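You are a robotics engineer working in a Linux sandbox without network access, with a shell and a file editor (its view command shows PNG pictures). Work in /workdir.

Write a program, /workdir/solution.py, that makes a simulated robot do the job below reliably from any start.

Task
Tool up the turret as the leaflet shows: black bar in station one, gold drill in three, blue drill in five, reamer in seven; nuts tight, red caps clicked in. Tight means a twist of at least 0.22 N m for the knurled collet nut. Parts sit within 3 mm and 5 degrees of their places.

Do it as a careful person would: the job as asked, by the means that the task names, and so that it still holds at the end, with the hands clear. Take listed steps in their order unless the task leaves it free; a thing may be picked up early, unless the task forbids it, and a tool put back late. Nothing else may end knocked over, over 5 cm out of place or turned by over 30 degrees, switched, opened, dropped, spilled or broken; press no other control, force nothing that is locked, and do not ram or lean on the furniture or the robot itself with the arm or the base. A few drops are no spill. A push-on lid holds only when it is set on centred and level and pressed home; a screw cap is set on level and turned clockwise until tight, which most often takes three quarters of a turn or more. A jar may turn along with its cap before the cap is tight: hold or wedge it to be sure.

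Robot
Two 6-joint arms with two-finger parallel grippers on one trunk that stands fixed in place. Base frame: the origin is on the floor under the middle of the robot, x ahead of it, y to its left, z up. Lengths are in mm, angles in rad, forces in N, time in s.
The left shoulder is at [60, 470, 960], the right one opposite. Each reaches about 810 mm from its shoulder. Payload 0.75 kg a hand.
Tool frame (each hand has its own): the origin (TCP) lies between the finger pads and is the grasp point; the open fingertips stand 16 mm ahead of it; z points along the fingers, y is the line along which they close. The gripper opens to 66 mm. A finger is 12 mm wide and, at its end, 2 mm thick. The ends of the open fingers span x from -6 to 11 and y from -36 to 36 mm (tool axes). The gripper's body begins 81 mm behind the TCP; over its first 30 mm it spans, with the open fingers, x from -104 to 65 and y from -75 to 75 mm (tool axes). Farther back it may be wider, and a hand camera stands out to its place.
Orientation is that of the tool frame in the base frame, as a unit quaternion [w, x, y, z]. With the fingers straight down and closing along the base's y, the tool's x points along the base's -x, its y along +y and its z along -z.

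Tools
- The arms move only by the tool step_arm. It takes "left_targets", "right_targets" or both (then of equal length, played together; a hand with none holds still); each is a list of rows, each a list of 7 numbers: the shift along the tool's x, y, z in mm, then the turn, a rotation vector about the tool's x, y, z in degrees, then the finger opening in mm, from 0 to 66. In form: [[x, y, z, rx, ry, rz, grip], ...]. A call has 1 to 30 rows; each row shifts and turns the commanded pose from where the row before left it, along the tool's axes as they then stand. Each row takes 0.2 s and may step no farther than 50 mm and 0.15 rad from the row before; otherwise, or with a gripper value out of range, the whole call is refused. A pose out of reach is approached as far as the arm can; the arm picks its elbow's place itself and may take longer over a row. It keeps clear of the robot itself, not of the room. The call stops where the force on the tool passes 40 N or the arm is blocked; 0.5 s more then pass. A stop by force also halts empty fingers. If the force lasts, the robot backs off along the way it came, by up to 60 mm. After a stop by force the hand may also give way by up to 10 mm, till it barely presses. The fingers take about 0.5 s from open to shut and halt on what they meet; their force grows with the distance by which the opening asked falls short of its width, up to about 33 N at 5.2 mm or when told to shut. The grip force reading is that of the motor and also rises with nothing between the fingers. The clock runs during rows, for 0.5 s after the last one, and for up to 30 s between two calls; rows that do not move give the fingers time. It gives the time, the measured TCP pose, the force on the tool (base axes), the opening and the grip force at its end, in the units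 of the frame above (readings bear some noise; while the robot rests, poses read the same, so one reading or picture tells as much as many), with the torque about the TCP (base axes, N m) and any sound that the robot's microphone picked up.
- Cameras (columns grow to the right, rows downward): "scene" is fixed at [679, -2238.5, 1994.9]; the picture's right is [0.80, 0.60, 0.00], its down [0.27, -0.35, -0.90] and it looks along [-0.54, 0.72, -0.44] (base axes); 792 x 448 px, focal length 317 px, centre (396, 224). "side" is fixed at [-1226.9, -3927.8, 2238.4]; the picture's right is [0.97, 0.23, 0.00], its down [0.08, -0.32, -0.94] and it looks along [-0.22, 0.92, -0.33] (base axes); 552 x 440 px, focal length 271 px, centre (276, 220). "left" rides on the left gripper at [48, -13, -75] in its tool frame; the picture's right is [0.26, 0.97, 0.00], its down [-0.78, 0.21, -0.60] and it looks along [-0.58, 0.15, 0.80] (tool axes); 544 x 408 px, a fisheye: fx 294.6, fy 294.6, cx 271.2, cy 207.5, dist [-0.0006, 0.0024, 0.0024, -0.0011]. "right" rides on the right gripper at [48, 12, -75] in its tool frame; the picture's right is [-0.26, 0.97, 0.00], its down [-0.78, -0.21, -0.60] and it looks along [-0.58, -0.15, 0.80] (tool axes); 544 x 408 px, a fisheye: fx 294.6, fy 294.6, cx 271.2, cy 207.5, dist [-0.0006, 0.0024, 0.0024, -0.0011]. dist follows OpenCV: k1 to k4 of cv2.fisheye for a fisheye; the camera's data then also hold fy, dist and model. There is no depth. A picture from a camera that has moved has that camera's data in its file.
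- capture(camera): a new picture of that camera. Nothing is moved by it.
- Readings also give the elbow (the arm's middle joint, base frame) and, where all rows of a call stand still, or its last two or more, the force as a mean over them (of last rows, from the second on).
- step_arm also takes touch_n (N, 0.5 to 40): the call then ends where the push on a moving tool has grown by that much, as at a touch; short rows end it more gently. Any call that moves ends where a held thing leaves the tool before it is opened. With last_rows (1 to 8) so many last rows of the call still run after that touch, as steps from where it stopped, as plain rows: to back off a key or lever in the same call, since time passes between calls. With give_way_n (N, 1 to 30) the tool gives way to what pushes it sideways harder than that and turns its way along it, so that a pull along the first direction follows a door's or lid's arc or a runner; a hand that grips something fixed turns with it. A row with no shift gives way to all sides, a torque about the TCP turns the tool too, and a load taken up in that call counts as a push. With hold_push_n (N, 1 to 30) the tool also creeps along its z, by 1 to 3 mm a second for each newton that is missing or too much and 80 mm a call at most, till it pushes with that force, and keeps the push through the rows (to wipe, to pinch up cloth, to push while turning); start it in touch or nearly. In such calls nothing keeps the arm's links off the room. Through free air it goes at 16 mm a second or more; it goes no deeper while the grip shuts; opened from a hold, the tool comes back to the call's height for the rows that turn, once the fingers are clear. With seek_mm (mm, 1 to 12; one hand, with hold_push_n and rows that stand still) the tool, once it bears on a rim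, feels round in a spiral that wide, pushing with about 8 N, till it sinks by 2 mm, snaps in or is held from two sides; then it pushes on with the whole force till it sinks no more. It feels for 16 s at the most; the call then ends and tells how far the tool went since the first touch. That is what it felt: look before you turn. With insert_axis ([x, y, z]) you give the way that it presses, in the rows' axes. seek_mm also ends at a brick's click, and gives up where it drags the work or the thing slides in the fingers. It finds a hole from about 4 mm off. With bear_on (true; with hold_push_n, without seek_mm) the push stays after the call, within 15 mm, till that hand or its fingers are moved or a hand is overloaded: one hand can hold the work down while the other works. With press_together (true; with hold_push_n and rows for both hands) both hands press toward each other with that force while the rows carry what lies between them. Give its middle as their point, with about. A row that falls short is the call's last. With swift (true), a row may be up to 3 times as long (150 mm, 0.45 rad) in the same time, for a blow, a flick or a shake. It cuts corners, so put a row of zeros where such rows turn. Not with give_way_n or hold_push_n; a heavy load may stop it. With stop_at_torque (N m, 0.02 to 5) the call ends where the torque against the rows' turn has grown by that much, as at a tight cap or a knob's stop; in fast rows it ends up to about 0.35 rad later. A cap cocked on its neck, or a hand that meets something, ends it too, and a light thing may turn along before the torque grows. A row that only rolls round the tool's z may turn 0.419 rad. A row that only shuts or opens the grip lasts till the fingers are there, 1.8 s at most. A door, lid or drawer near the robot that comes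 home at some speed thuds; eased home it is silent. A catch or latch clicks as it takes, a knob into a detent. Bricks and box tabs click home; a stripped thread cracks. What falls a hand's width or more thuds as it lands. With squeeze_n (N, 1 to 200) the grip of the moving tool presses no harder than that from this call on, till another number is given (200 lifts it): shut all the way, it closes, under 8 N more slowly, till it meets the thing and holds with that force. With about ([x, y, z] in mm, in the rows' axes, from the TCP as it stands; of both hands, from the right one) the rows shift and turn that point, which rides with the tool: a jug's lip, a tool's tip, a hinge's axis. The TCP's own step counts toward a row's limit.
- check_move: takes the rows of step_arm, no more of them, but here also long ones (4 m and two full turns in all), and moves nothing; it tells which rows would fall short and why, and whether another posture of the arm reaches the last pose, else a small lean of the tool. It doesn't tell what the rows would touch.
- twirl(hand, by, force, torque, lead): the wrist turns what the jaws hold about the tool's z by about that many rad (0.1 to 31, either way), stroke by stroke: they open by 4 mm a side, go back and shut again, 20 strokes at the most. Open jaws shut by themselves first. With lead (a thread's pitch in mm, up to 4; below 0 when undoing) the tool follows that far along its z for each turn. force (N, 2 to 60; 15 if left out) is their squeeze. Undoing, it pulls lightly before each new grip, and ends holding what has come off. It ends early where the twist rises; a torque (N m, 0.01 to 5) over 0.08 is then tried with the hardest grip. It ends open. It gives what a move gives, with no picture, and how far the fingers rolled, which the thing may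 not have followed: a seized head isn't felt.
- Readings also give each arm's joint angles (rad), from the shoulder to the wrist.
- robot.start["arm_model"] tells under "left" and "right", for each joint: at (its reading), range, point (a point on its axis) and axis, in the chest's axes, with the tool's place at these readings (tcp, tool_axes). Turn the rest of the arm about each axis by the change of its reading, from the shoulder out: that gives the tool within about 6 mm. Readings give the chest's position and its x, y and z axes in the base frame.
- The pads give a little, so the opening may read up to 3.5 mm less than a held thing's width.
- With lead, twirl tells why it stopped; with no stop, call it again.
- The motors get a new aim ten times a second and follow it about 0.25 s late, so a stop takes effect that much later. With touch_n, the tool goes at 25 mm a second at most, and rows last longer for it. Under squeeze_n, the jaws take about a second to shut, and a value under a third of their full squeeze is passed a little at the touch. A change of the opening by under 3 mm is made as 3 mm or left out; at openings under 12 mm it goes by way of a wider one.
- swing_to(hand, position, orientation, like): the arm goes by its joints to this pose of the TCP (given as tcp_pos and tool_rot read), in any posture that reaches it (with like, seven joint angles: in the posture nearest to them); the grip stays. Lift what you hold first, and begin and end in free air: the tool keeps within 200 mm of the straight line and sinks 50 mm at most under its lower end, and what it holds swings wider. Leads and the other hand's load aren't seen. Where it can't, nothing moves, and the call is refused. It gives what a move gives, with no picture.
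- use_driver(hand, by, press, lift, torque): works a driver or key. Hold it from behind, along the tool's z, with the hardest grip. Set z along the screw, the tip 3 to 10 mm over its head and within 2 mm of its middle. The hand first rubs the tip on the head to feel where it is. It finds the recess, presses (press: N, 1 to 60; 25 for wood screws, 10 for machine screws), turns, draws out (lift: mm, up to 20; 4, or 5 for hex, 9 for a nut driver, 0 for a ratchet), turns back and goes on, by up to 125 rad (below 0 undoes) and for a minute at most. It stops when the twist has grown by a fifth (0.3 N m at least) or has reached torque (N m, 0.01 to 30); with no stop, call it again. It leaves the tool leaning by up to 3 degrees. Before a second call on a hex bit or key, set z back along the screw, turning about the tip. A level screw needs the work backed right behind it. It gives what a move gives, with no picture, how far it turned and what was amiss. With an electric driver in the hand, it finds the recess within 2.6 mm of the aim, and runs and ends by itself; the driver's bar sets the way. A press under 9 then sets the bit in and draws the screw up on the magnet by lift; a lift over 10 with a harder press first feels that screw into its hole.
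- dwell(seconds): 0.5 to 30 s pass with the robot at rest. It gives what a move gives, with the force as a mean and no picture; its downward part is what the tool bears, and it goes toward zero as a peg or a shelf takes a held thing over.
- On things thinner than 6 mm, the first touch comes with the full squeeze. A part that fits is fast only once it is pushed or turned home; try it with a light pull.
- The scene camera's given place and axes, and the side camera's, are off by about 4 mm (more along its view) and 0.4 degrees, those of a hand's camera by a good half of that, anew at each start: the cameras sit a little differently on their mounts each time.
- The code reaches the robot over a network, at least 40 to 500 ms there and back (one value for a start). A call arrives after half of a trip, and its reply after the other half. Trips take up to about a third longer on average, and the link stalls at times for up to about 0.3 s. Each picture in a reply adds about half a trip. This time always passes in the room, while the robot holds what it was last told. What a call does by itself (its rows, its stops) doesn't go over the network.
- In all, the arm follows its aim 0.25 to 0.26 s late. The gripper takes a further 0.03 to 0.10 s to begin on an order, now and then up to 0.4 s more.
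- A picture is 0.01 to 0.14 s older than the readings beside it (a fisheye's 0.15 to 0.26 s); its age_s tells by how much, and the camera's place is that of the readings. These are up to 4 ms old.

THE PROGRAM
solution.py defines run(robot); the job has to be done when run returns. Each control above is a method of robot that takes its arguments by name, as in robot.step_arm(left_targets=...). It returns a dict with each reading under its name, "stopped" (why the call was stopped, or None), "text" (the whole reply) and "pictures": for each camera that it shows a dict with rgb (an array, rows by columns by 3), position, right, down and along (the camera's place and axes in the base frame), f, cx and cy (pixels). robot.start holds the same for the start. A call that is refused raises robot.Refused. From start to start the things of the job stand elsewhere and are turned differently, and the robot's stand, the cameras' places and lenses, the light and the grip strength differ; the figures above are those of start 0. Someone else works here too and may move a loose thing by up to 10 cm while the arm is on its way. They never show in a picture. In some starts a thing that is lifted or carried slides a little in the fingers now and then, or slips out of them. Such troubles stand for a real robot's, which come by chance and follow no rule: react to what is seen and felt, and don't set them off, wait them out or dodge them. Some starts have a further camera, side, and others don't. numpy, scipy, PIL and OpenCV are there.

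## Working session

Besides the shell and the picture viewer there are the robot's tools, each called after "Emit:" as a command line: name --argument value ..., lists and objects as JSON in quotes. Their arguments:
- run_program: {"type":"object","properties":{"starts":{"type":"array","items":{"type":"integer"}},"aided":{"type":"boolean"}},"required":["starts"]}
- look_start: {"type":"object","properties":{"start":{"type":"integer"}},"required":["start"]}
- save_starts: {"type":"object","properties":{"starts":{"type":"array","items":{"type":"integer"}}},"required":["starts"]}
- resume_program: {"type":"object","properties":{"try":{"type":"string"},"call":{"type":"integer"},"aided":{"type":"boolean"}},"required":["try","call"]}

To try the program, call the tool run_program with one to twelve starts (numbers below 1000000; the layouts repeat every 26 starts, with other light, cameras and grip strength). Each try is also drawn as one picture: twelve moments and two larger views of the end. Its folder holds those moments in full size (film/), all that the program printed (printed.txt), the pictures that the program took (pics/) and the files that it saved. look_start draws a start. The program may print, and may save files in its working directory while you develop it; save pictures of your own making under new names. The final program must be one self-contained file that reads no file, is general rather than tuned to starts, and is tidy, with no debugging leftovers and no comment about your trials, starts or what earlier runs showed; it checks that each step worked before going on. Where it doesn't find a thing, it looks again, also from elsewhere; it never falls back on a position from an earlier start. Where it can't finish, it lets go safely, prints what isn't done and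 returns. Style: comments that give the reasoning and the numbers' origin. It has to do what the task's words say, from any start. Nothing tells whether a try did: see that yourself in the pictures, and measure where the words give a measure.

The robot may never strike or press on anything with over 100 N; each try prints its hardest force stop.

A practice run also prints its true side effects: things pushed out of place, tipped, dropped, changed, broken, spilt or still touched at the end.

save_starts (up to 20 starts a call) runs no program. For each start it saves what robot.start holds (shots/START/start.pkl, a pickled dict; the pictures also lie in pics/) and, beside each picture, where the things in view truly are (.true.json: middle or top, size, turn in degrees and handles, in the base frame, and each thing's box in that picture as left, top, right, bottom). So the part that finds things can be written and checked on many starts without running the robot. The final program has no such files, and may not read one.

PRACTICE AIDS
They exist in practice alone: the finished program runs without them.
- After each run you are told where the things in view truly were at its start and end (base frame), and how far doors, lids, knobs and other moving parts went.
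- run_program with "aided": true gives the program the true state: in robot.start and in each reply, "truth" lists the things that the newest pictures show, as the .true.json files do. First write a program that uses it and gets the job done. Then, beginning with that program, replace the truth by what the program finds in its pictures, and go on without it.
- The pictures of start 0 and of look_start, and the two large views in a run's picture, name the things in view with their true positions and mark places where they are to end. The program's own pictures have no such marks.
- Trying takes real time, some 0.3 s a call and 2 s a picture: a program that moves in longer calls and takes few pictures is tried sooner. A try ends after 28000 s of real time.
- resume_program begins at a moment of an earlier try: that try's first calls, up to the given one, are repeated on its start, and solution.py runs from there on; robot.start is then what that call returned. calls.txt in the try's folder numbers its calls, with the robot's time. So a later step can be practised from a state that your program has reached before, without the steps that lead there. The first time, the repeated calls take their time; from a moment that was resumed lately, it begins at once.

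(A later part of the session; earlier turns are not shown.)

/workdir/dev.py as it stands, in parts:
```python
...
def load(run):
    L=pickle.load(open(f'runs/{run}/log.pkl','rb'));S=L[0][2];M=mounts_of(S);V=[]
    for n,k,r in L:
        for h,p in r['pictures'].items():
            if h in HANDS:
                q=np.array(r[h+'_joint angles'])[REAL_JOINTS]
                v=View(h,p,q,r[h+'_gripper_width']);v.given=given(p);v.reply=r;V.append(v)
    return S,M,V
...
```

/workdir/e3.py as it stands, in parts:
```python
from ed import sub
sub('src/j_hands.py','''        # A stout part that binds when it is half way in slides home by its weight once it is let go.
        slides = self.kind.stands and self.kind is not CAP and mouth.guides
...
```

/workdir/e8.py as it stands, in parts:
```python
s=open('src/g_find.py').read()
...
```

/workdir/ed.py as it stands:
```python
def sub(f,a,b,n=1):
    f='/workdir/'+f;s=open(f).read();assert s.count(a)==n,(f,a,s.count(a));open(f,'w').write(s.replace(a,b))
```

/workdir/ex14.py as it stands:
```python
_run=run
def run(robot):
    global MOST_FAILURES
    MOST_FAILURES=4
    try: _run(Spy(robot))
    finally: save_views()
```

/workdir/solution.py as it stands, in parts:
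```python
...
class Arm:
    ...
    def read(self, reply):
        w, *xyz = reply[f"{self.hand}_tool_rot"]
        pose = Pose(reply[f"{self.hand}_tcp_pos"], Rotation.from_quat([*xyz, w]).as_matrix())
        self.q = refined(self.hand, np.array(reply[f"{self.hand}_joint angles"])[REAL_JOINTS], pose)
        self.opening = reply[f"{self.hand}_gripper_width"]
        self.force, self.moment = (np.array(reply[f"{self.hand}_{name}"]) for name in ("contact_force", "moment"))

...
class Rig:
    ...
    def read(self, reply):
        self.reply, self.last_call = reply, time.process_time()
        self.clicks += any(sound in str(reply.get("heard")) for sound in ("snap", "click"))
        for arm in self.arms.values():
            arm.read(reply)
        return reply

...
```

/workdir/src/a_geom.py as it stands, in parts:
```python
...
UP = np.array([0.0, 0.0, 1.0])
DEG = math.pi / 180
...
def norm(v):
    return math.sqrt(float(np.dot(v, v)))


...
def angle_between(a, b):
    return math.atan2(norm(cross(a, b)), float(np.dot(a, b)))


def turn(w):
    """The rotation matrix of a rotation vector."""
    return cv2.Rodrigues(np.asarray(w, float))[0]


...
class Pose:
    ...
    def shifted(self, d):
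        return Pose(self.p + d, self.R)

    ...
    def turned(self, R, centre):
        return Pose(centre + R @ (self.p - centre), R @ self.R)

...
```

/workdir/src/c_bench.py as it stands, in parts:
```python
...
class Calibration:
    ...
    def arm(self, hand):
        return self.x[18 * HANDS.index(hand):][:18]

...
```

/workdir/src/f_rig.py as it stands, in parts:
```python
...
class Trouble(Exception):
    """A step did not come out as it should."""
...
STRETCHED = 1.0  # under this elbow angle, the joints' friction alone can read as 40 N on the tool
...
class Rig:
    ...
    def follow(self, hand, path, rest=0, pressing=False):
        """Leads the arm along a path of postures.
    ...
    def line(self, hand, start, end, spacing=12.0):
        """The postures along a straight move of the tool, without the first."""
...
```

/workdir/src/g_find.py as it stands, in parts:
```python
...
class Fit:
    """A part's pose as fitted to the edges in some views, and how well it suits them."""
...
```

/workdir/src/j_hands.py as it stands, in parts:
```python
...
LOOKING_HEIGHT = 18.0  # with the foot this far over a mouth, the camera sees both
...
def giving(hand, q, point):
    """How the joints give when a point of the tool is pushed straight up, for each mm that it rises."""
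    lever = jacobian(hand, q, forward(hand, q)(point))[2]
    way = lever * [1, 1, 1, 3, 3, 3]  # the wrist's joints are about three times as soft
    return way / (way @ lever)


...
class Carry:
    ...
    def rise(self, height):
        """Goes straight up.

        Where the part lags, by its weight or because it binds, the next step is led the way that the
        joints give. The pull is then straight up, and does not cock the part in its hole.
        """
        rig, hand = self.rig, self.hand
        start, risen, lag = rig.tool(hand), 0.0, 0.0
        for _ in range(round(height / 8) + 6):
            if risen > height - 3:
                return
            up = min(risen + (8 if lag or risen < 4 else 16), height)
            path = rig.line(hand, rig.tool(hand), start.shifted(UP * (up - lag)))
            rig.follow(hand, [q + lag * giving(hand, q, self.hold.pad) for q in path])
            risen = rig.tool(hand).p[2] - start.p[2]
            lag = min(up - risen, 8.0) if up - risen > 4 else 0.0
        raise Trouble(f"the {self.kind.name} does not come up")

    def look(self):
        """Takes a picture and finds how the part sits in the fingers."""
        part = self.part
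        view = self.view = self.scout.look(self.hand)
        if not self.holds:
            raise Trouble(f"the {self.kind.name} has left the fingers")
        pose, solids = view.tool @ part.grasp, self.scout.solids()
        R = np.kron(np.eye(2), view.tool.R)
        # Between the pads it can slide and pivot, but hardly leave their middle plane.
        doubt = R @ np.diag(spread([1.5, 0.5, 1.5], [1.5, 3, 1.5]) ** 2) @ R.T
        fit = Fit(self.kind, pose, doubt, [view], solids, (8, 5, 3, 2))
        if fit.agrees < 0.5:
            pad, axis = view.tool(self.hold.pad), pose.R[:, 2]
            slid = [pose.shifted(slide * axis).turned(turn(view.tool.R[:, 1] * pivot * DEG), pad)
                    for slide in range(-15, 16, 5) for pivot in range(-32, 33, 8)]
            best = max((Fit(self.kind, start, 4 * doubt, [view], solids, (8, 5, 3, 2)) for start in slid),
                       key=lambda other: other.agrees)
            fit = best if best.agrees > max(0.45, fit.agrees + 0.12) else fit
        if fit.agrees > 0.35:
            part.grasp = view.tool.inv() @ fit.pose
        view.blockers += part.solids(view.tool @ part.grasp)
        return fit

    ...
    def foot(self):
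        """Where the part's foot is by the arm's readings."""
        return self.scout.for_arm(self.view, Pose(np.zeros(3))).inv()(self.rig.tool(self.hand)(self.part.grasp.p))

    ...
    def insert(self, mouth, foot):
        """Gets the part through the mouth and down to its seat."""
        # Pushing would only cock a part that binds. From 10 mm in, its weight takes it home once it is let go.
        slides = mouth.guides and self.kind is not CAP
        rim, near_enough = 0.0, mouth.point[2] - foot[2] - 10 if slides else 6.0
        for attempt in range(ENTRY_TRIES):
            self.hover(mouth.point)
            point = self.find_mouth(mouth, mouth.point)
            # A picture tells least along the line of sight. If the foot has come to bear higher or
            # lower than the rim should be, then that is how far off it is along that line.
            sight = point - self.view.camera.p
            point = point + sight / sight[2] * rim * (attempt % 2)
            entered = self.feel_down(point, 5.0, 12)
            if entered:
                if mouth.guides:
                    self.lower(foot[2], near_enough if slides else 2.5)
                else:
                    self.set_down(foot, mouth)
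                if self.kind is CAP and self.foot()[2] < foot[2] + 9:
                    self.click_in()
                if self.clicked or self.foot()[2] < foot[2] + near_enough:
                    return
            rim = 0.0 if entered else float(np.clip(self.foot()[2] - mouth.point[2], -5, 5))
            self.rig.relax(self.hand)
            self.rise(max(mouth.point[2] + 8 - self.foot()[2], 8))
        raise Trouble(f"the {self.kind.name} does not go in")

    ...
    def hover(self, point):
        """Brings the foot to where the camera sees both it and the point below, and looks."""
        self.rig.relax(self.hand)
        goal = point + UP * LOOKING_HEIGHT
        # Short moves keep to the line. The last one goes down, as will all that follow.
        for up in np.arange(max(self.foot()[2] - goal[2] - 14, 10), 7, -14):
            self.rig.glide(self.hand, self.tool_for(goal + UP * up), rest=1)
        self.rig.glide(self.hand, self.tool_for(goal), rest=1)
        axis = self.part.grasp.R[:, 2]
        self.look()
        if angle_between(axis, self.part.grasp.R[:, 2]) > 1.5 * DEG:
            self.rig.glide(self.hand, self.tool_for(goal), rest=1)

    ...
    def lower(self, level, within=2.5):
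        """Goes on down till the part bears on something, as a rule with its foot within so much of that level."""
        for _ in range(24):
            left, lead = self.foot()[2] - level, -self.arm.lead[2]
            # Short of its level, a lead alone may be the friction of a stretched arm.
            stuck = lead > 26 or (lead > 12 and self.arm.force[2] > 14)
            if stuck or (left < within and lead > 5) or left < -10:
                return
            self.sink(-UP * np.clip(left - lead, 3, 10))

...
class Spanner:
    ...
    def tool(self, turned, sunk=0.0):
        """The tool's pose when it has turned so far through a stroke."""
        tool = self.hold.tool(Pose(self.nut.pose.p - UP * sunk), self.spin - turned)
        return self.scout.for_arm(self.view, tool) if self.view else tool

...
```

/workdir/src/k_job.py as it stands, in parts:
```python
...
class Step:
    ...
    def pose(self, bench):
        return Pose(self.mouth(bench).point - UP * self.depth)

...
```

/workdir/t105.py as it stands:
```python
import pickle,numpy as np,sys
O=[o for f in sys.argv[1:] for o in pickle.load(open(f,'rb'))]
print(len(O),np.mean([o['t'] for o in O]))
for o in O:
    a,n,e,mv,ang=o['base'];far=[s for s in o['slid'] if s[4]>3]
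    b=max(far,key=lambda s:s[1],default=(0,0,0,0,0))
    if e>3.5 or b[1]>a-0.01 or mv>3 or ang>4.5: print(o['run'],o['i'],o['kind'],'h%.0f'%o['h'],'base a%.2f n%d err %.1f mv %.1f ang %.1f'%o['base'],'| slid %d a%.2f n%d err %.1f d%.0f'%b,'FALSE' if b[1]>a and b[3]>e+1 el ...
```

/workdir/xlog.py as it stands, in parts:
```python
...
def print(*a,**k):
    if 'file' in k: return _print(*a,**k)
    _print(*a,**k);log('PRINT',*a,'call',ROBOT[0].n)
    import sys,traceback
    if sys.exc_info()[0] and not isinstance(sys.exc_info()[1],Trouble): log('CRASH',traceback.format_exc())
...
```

```bash
cd /workdir; sleep 45; python3 t105.py /tmp/sl_b.pkl | awk '{ if ($0 !~ /err [0-9][0-9][0-9]\./) print }' | grep -v "slid -\?\(5\|10\) .*FALSE" | cut -c1-170 | head -70
```

```text
1068 0.03898009472752809
058_start158 179 reamer h52 base a0.67 n93 err 0.7 mv 0.1 ang 0.1 | slid 5 a0.66 n86 err 4.3 d4 
058_start159 172 reamer h50 base a0.58 n76 err 1.1 mv 0.8 ang 2.0 | slid -35 a0.61 n60 err 35.7 d36 FALSE
058_start159 203 boring holder h67 base a0.23 n163 err 11.9 mv 1.1 ang 1.3 | slid -5 a0.23 n165 err 11.4 d5 
058_start159 254 blue drill h70 base a0.71 n72 err 7.8 mv 0.5 ang 0.7 | slid -5 a0.69 n74 err 3.8 d4 
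058_start159 255 blue drill h70 base a0.61 n75 err 6.2 mv 1.7 ang 0.4 | slid -5 a0.65 n74 err 3.3 d4 
058_start161 41 red cap h25 base a0.25 n90 err 8.3 mv 1.3 ang 5.5 | slid -5 a0.46 n96 err 1.2 d8 
058_start161 45 red cap h23 base a0.23 n75 err 7.5 mv 4.2 ang 3.2 | slid -5 a0.62 n87 err 0.5 d7 
058_start166 118 blue drill h51 base a0.66 n75 err 0.4 mv 0.7 ang 0.8 | slid -5 a0.65 n74 err 3.1 d3 
058_start166 122 reamer h48 base a0.71 n91 err 5.8 mv 1.1 ang 2.5 | slid 10 a0.58 n91 err 13.0 d8 
058_start166 123 reamer h48 base a0.66 n90 err 4.3 mv 1.1 ang 1.6 | slid 10 a0.56 n97 err 16.0 d12 
058_start175 46 red cap h5 base a0.47 n93 err 2.6 mv 0.8 ang 0.8 | slid -15 a0.48 n73 err 15.7 d15 FALSE
058_start176 41 red cap h25 base a0.36 n84 err 4.0 mv 2.8 ang 3.4 | slid -5 a0.63 n90 err 1.0 d4 
058_start176 108 spring collet h37 base a0.58 n99 err 4.0 mv 1.2 ang 0.4 | slid -5 a0.37 n105 err 9.9 d6 
058_start176 189 black bar h52 base a0.64 n91 err 0.9 mv 0.2 ang 0.5 | slid 5 a0.64 n89 err 4.8 d4 
058_start178 158 black bar h51 base a0.68 n87 err 2.1 mv 1.1 ang 1.5 | slid -5 a0.68 n82 err 4.3 d4 
058_start180 216 boring holder h20 base a0.07 n88 err 3.6 mv 1.0 ang 1.8 | slid -5 a0.40 n97 err 2.2 d5 
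058_start180 294 black bar h52 base a0.64 n92 err 1.0 mv 0.1 ang 0.4 | slid -5 a0.64 n90 err 4.7 d5 
058_start181 91 reamer h52 base a0.53 n93 err 26.9 mv 0.4 ang 0.7 | slid -45 a0.75 n77 err 17.3 d44 
058_start181 92 reamer h52 base a0.45 n93 err 26.3 mv 0.6 ang 0.5 | slid -10 a0.73 n100 err 11.5 d15 
058_start181 93 reamer h68 base a0.67 n80 err 9.3 mv 3.8 ang 4.7 | slid -10 a0.78 n78 err 1.0 d9 
058_start181 94 reamer h70 base a0.59 n79 err 8.9 mv 0.5 ang 1.3 | slid -5 a0.77 n83 err 3.3 d6 
058_start181 95 reamer h70 base a0.61 n75 err 8.0 mv 2.7 ang 4.5 | slid -5 a0.79 n68 err 1.5 d8 
058_start181 99 gold drill h52 base a0.58 n101 err 3.5 mv 0.5 ang 0.4 | slid -60 a0.54 n70 err 60.4 d60 
058_start181 146 boring holder h56 base a0.43 n161 err 4.3 mv 0.5 ang 1.3 | slid -5 a0.67 n160 err 0.7 d4 
061_start182 85 reamer h74 base a0.57 n96 err 1.0 mv 0.4 ang 3.6 | slid -30 a0.70 n98 err 29.2 d28 FALSE
061_start182 110 gold drill h60 base a0.61 n70 err 3.7 mv 0.1 ang 0.3 | slid -5 a0.54 n69 err 0.6 d4 
061_start187 95 reamer h53 base a0.57 n77 err 20.0 mv 1.1 ang 0.8 | slid -15 a0.79 n78 err 4.2 d16 
061_start187 96 reamer h53 base a0.55 n77 err 20.4 mv 1.1 ang 1.9 | slid -20 a0.77 n71 err 1.3 d21 
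061_start187 121 gold drill h53 base a0.57 n71 err 13.5 mv 0.4 ang 0.4 | slid -10 a0.61 n88 err 2.7 d11 
061_start187 122 gold drill h53 base a0.61 n72 err 13.7 mv 0.4 ang 0.4 | slid -10 a0.65 n90 err 3.5 d10 
061_start187 307 blue drill h50 base a0.55 n69 err 4.9 mv 0.1 ang 0.1 | slid 5 a0.53 n66 err 9.0 d4 
061_start187 308 blue drill h50 base a0.54 n69 err 4.5 mv 0.4 ang 0.5 | slid 5 a0.54 n67 err 8.0 d4 
061_start190 219 reamer h73 base a0.60 n61 err 2.8 mv 1.0 ang 1.7 | slid -30 a0.65 n47 err 32.7 d31 FALSE
061_start196 90 red cap h5 base a0.51 n100 err 0.4 mv 0.2 ang 5.5 | slid -15 a0.43 n68 err 13.5 d13 
063_start200 208 collet nut h16 base a0.45 n93 err 1.0 mv 0.5 ang 2.1 | slid 10 a0.44 n128 err 9.1 d8 
063_start200 293 black bar h52 base a0.56 n92 err 6.9 mv 2.2 ang 2.2 | slid -10 a0.70 n92 err 0.7 d7 
063_start200 294 black bar h52 base a0.47 n91 err 10.4 mv 0.5 ang 0.1 | slid -10 a0.71 n91 err 1.5 d11 
063_start201 183 spring collet h38 base a0.70 n100 err 4.4 mv 1.1 ang 0.5 | slid 5 a0.40 n98 err 1.9 d4 
063_start201 204 spring collet h41 base a0.57 n97 err 4.0 mv 1.8 ang 0.1 | slid 5 a0.37 n90 err 6.6 d10 
063_start202 44 red cap h22 base a0.32 n81 err 5.3 mv 3.3 ang 2.6 | slid -5 a0.64 n84 err 0.3 d6 
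063_start202 192 reamer h52 base a0.73 n87 err 1.3 mv 0.1 ang 0.1 | slid 5 a0.73 n89 err 2.9 d4 
063_start204 162 reamer h52 base a0.68 n90 err 0.6 mv 0.1 ang 0.0 | slid 5 a0.67 n90 err 4.1 d4 
063_start205 111 collet holder h75 base a0.60 n183 err 1.3 mv 6.0 ang 9.5 | slid 5 a0.28 n193 err 3.1 d3 
063_start205 377 boring holder h54 base a0.30 n87 err 6.2 mv 3.6 ang 1.4 | slid 10 a0.26 n102 err 11.2 d13 
063_start209 32 red cap h26 base a0.36 n87 err 3.7 mv 2.0 ang 3.7 | slid -5 a0.66 n90 err 0.7 d3 
063_start209 211 reducing sleeve h38 base a0.49 n99 err 3.6 mv 2.3 ang 2.5 | slid 5 a0.40 n96 err 7.2 d4 
063_start209 220 black bar h69 base a0.60 n97 err 12.8 mv 0.9 ang 5.0 | slid -15 a0.76 n79 err 3.3 d15 
063_start209 221 black bar h69 base a0.51 n95 err 15.2 mv 1.4 ang 1.0 | slid -30 a0.75 n92 err 16.0 d31 
063_start211 232 black bar h51 base a0.63 n95 err 3.1 mv 0.9 ang 1.3 | slid -5 a0.65 n78 err 3.3 d4 
063_start214 253 reducing sleeve h37 base a0.71 n101 err 0.8 mv 3.0 ang 2.9 | slid 5 a0.31 n96 err 7.0 d6 
```

```bash
cd /workdir; cat > t106.py <<'E'
import pickle,numpy as np,sys
O=[o for f in ('/tmp/sl_a.pkl','/tmp/sl_b.pkl') for o in pickle.load(open(f,'rb'))]
O=[o for o in O if 0<=o['base'][2]<80]
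T=[o for o in O if o['kind'] in('reamer','gold drill','black bar','blue drill')]
print(len(O),len(T),'base bad',sum(o['base'][2]>5 for o in T),sum(o['base'][2]>5 for o in O))
for th in (.2,.3,.4,.5):
  for m in (4,7,10,14):
    def pick(o):
        a,n,e=o['base'][:3];c=[(a*(n+12)-th*n,e)]+[(s[1]*(s[2]+12)-th*s[2]-m*(1.5 if s[0]>0 else 1),s[3]) for s in o['slid']]
        return max(c)[1]
    E=np.array([(o['base'][2],pick(o)) for o in T]);E2=np.array([(o['base'][2],pick(o)) for o in O if o not in T])
    print(th,m,'tools: left bad',((E[:,0]>5)&(E[:,1]>5)).sum(),'>9:',((E[:,0]>9)&(E[:,1]>9)).sum(),'made bad',((E[:,0]<=5)&(E[:,1]>5)).sum(),'| others',((E2[:,0]>5)&(E2[:,1]>5)).sum(),((E2[:,0]<=5)&(E2[:,1]>5)).sum())
for o in T:
    if o['base'][2]>9: print(o['run'],o['i'],o['kind'],'%.0f/%d e%.0f |'%(o['base'][0]*(o['base'][1]+12),*o['base'][1:3]),' '.join('%.0f/%d e%.0f'%(s[1]*(s[2]+12),s[2],s[3]) for s in o['slid'][::-1][2:]))
E
python3 t106.py | cut -c1-220
```

```text
1563 354 base bad 17 23
0.2 4 tools: left bad 6 >9: 1 made bad 10 | others 2 2
0.2 7 tools: left bad 7 >9: 2 made bad 6 | others 2 0
0.2 10 tools: left bad 8 >9: 3 made bad 3 | others 3 0
0.2 14 tools: left bad 11 >9: 5 made bad 1 | others 3 0
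0.3 4 tools: left bad 6 >9: 1 made bad 9 | others 2 1
0.3 7 tools: left bad 6 >9: 1 made bad 6 | others 2 0
0.3 10 tools: left bad 10 >9: 5 made bad 3 | others 3 0
0.3 14 tools: left bad 11 >9: 5 made bad 1 | others 3 0
0.4 4 tools: left bad 7 >9: 2 made bad 8 | others 2 1
0.4 7 tools: left bad 7 >9: 2 made bad 6 | others 2 0
0.4 10 tools: left bad 10 >9: 5 made bad 3 | others 3 0
0.4 14 tools: left bad 12 >9: 6 made bad 1 | others 3 0
0.5 4 tools: left bad 7 >9: 2 made bad 8 | others 2 1
0.5 7 tools: left bad 9 >9: 4 made bad 5 | others 2 0
0.5 10 tools: left bad 10 >9: 5 made bad 3 | others 3 0
0.5 14 tools: left bad 12 >9: 6 made bad 1 | others 3 0
064_start226 126 black bar 28/86 e44 | 33/88 e41 34/89 e37 59/90 e27 64/90 e23 64/87 e19 64/84 e14 64/82 e10 68/80 e6 65/80 e6 64/79 e6
058_start181 91 reamer 55/93 e27 | 68/94 e22 69/94 e15 68/93 e14 62/96 e8 72/91 e3 64/84 e3 67/80 e8 67/78 e12 67/77 e17 64/75 e21
058_start181 92 reamer 48/93 e26 | 52/91 e22 82/100 e12 81/99 e12 66/90 e11 65/87 e3 69/83 e2 61/76 e7 61/74 e14 60/73 e16 60/70 e24
058_start181 93 reamer 62/80 e9 | 64/79 e9 70/78 e1 58/75 e3 55/69 e9 55/68 e14 55/67 e18 54/66 e22
061_start187 95 reamer 50/77 e20 | 58/80 e14 62/80 e9 71/78 e4 69/76 e1 69/77 e2 62/78 e10 62/77 e13 61/73 e19 62/72 e24 62/71 e28
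061_start187 96 reamer 49/77 e20 | 55/81 e15 59/82 e11 62/78 e7 64/71 e1 60/69 e5 61/76 e8 61/74 e13 59/70 e20 60/68 e24 58/68 e28
061_start187 121 gold drill 47/71 e14 | 51/85 e8 61/88 e3 53/87 e0 46/84 e6 41/81 e12 37/79 e16 32/77 e21 28/74 e26 24/71 e31 22/62 e36 22/64 e41 24/67 e46
061_start187 122 gold drill 52/72 e14 | 61/85 e9 67/90 e4 45/88 e3 46/80 e6 41/76 e11 36/70 e16 32/66 e21 28/60 e27 23/56 e31 19/45 e35 20/44 e42 20/44 e46
063_start200 294 black bar 49/91 e10 | 73/91 e1 74/91 e2 56/92 e4 55/89 e10 55/78 e13 56/76 e18 55/73 e23 55/73 e29 55/73 e34
063_start209 220 black bar 66/97 e13 | 69/97 e8 59/82 e3 69/79 e3 52/79 e8 55/73 e12 55/71 e17
063_start209 221 black bar 55/95 e15 | 61/97 e7 72/94 e3 76/96 e3 73/96 e7 81/96 e7 78/92 e16
```

```bash
cd /workdir; cp -r src bak/src_c16a; cat > e1.py <<'E'
from ed import sub
f='src/j_hands.py'
sub(f,'''        start, risen, lag = rig.tool(hand), 0.0, 0.0
        for _ in range(round(height / 8) + 6):
            if risen > height - 3:
                return
            up = min(risen + (8 if lag or risen < 4 else 16), height)
            path = rig.line(hand, rig.tool(hand), start.shifted(UP * (up - lag)))
            rig.follow(hand, [q + lag * giving(hand, q, self.hold.pad) for q in path])
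            risen = rig.tool(hand).p[2] - start.p[2]
            lag = min(up - risen, 8.0) if up - risen > 4 else 0.0
''','''        start, risen, lag, stalls = rig.tool(hand), 0.0, 0.0, 0
        for _ in range(round(height / 8) + 10):
            if risen > height - 3:
                return
            up = min(risen + (8 if lag or risen < 4 else 16), height)
            path = rig.line(hand, rig.tool(hand), start.shifted(UP * (up - lag)))
            if stalls > 3 and self.arm.q[2] < STRETCHED:
                # Stretched and loaded, the shoulder may stick till it is led by 60 mm. Any correction
                # would turn the elbow's friction round meanwhile, which reads as a force and stops the arm.
                path, lag = [self.arm.q], 24.0
            rig.follow(hand, [q + lag * giving(hand, q, self.hold.pad) for q in path])
            risen = rig.tool(hand).p[2] - start.p[2]
            lag, stalls = (min(up - risen, 8.0), stalls + 1) if up - risen > 4 else (0.0, stalls)
''')
sub(f,'''            slid = [pose.shifted(slide * axis).turned(turn(view.tool.R[:, 1] * pivot * DEG), pad)
                    for slide in range(-15, 16, 5) for pivot in range(-32, 33, 8)]
            best = max((Fit(self.kind, start, 4 * doubt, [view], solids, (8, 5, 3, 2)) for start in slid),
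                       key=lambda other: other.agrees)
''','''            slid = [pose.shifted(-slide * axis).turned(turn(view.tool.R[:, 1] * pivot * DEG), pad)
                    for slide in np.arange(-10, max(self.kind.length + 4 - (pad - pose.p) @ axis, 16), 5)
                    for pivot in range(-32, 33, 8)]
            # A bar's sides fit at any slide. Too short a one is the safer error: the foot then bears early.
            best = max((Fit(self.kind, start, 4 * doubt, [view], solids, (8, 5, 3, 2)) for start in slid),
                       key=lambda other: other.agrees - norm(other.pose.p - pose.p) / 700)
''')
sub(f,'''                if self.clicked or self.foot()[2] < foot[2] + near_enough:
                    return
''','''                # A foot that has gone on well past its seat is beside the hole.
                if self.clicked or -6 < self.foot()[2] - foot[2] < near_enough:
                    return
''')
sub(f,'''        axis = self.part.grasp.R[:, 2]
        self.look()
        if angle_between(axis, self.part.grasp.R[:, 2]) > 1.5 * DEG:
''','''        before = self.part.grasp
        self.look()
        pivoted = angle_between(before.R[:, 2], self.part.grasp.R[:, 2])
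        if pivoted > 15 * DEG or norm(before.p - self.part.grasp.p) > LOOKING_HEIGHT:
            raise Trouble(f"the {self.kind.name} has slipped in the fingers")
        if pivoted > 1.5 * DEG:
''')
sub(f,'''        for _ in range(24):
            left, lead = self.foot()[2] - level, -self.arm.lead[2]
''','''        for _ in range(24):
            if self.arm.force[2] < -5:
                self.arm.aim = None  # it still pulls up, so all that has been taken back is the lead of a lift
            left, lead = self.foot()[2] - level, -self.arm.lead[2]
''')
E
python3 e1.py; grep -h "  look" runs/05[78]*/log.txt runs/06*/log.txt | python3 -c "
import sys,re,numpy as np
for l in sys.stdin:
    m=re.search(r'dfoot \[(.*?)\] dax (\S+)',l);d=np.array(m[1].split(),float);a=float(m[2])
    if np.linalg.norm(d)>10 or a>10: print(l[:130].rstrip())
" | head -50
```

```text
  look v70(free) a0.64 n162 dfoot [ -3.8  -4.  -12.3] dax 11.7 corr [ 0. -0.  0.] T[-0.4 -1.1  0.5] t59/58 y-103
  look v69 a0.60 n100 dfoot [-8.4 -0.8 -1.3] dax 13.8 corr [ 0.1 -0.1  0.1] T[ 0.6 -0.8 -0.4] t0/1 y-157
  look v143 a0.62 n196 dfoot [ 8.  -6.2 -0.6] dax 8.1 corr [0.1 0.2 0.1] T[-0.1 -0.4  0.6] t10/8 y97
  look v99 a0.64 n88 dfoot [ -0.   -1.  -15.5] dax 1.2 corr [0.2 0.  0. ] T[-2.9 -0.9  7.7] t0/1 y-84
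  look v101 a0.61 n92 dfoot [-7.7 -6.6 -0.5] dax 7.3 corr [-0.1  0.   0.1] T[-0.7 -0.2  9.3] t12/6 y-61
  look v102 a0.56 n96 dfoot [-8.  -7.7  0. ] dax 8.9 corr [-0.1  0.   0.2] T[0.6 0.5 9.9] t17/8 y-61
  look v106 a0.67 n67 dfoot [  4.2 -20.4   9.3] dax 19.3 corr [ 0.  -0.3 -0.1] T[-0.6  2.9  9.1] t20/19 y7
  look v71 a0.58 n192 dfoot [  7.   -7.9 -33.2] dax 30.4 corr [ 0.3 -0.   0.1] T[-0.  -0.2  0.2] t60/60 y82
  look v203 a0.81 n158 dfoot [ 25.3 -13.3   3.9] dax 25.1 corr [0.3 0.1 0.3] T[-1.1  0.6  0.2] t24/25 y-73
  look v216(free) a0.72 n127 dfoot [-0.2  1.4  7.2] dax 20.2 corr [-0. -0.  0.] T[0.4 1.  0.5] t111/110 y153
  look v92 a0.75 n99 dfoot [ -0.4   1.  -15.5] dax 1.2 corr [0.3 0.2 0. ] T[  0.3   1.7 -11.4] t1/1 y-128
  look v110(free) a0.62 n70 dfoot [-1.5 10.3 -8.8] dax 10.6 corr [0. 0. 0.] T[-0.5  3.5  1. ] t90/90 y9
  look v294 a0.72 n91 dfoot [  1.7   1.4 -10.9] dax 1.0 corr [ 0.2  0.3 -0.1] T[-1. -1. -0.] t2/1 y16
  look v174 a0.52 n88 dfoot [-1.   3.2  1.3] dax 12.1 corr [-0.1  0.1 -0.1] T[-0.8 -2.6  2.6] t102/102 y-22
  look v110(free) a0.52 n180 dfoot [ 21.1  13.9 -34.9] dax 33.7 corr [0. 0. 0.] T[ 1.   0.1 -0.8] t61/63 y67
  look v111 a0.61 n183 dfoot [ 9.4 -7.9  0.4] dax 9.5 corr [ 0.   0.2 -0. ] T[ 0.2 -0.6  1.1] t12/9 y69
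  look v109(free) a0.66 n186 dfoot [ -4.3   1.8 -26.3] dax 22.5 corr [0. 0. 0.] T[-0.3  0.5 -0.7] t69/68 y-152
  look v220 a0.63 n95 dfoot [  0.5  -0.6 -16.3] dax 3.4 corr [ 0.2 -0.4 -0.1] T[  1.4  -2.7 -13.4] t0/3 y-74
  look v126 a0.60 n91 dfoot [ -8.  -11.5 -18. ] dax 10.4 corr [-0.1  0.3 -0. ] T[ -5.9  -6.6 -23.9] t21/10 y28
```

```bash
cd /workdir; python3 - <<'E'
from ed import sub
sub('src/j_hands.py','if stalls > 3 and self.arm.q[2] < STRETCHED:','if lag and stalls > 3 and self.arm.q[2] < STRETCHED:')
E
python3 build.py state.py xlog.py ex14.py; python3 -c "import ast;ast.parse(open('solution.py').read())"; cat build.py
```

```text
import glob,sys
def source(extra=()):
    return ''.join(open(f).read() for f in sorted(glob.glob('/workdir/src/*.py'))+list(extra))
if __name__=='__main__':
    open('/workdir/solution.py','w').write(source(sys.argv[1:]))
```

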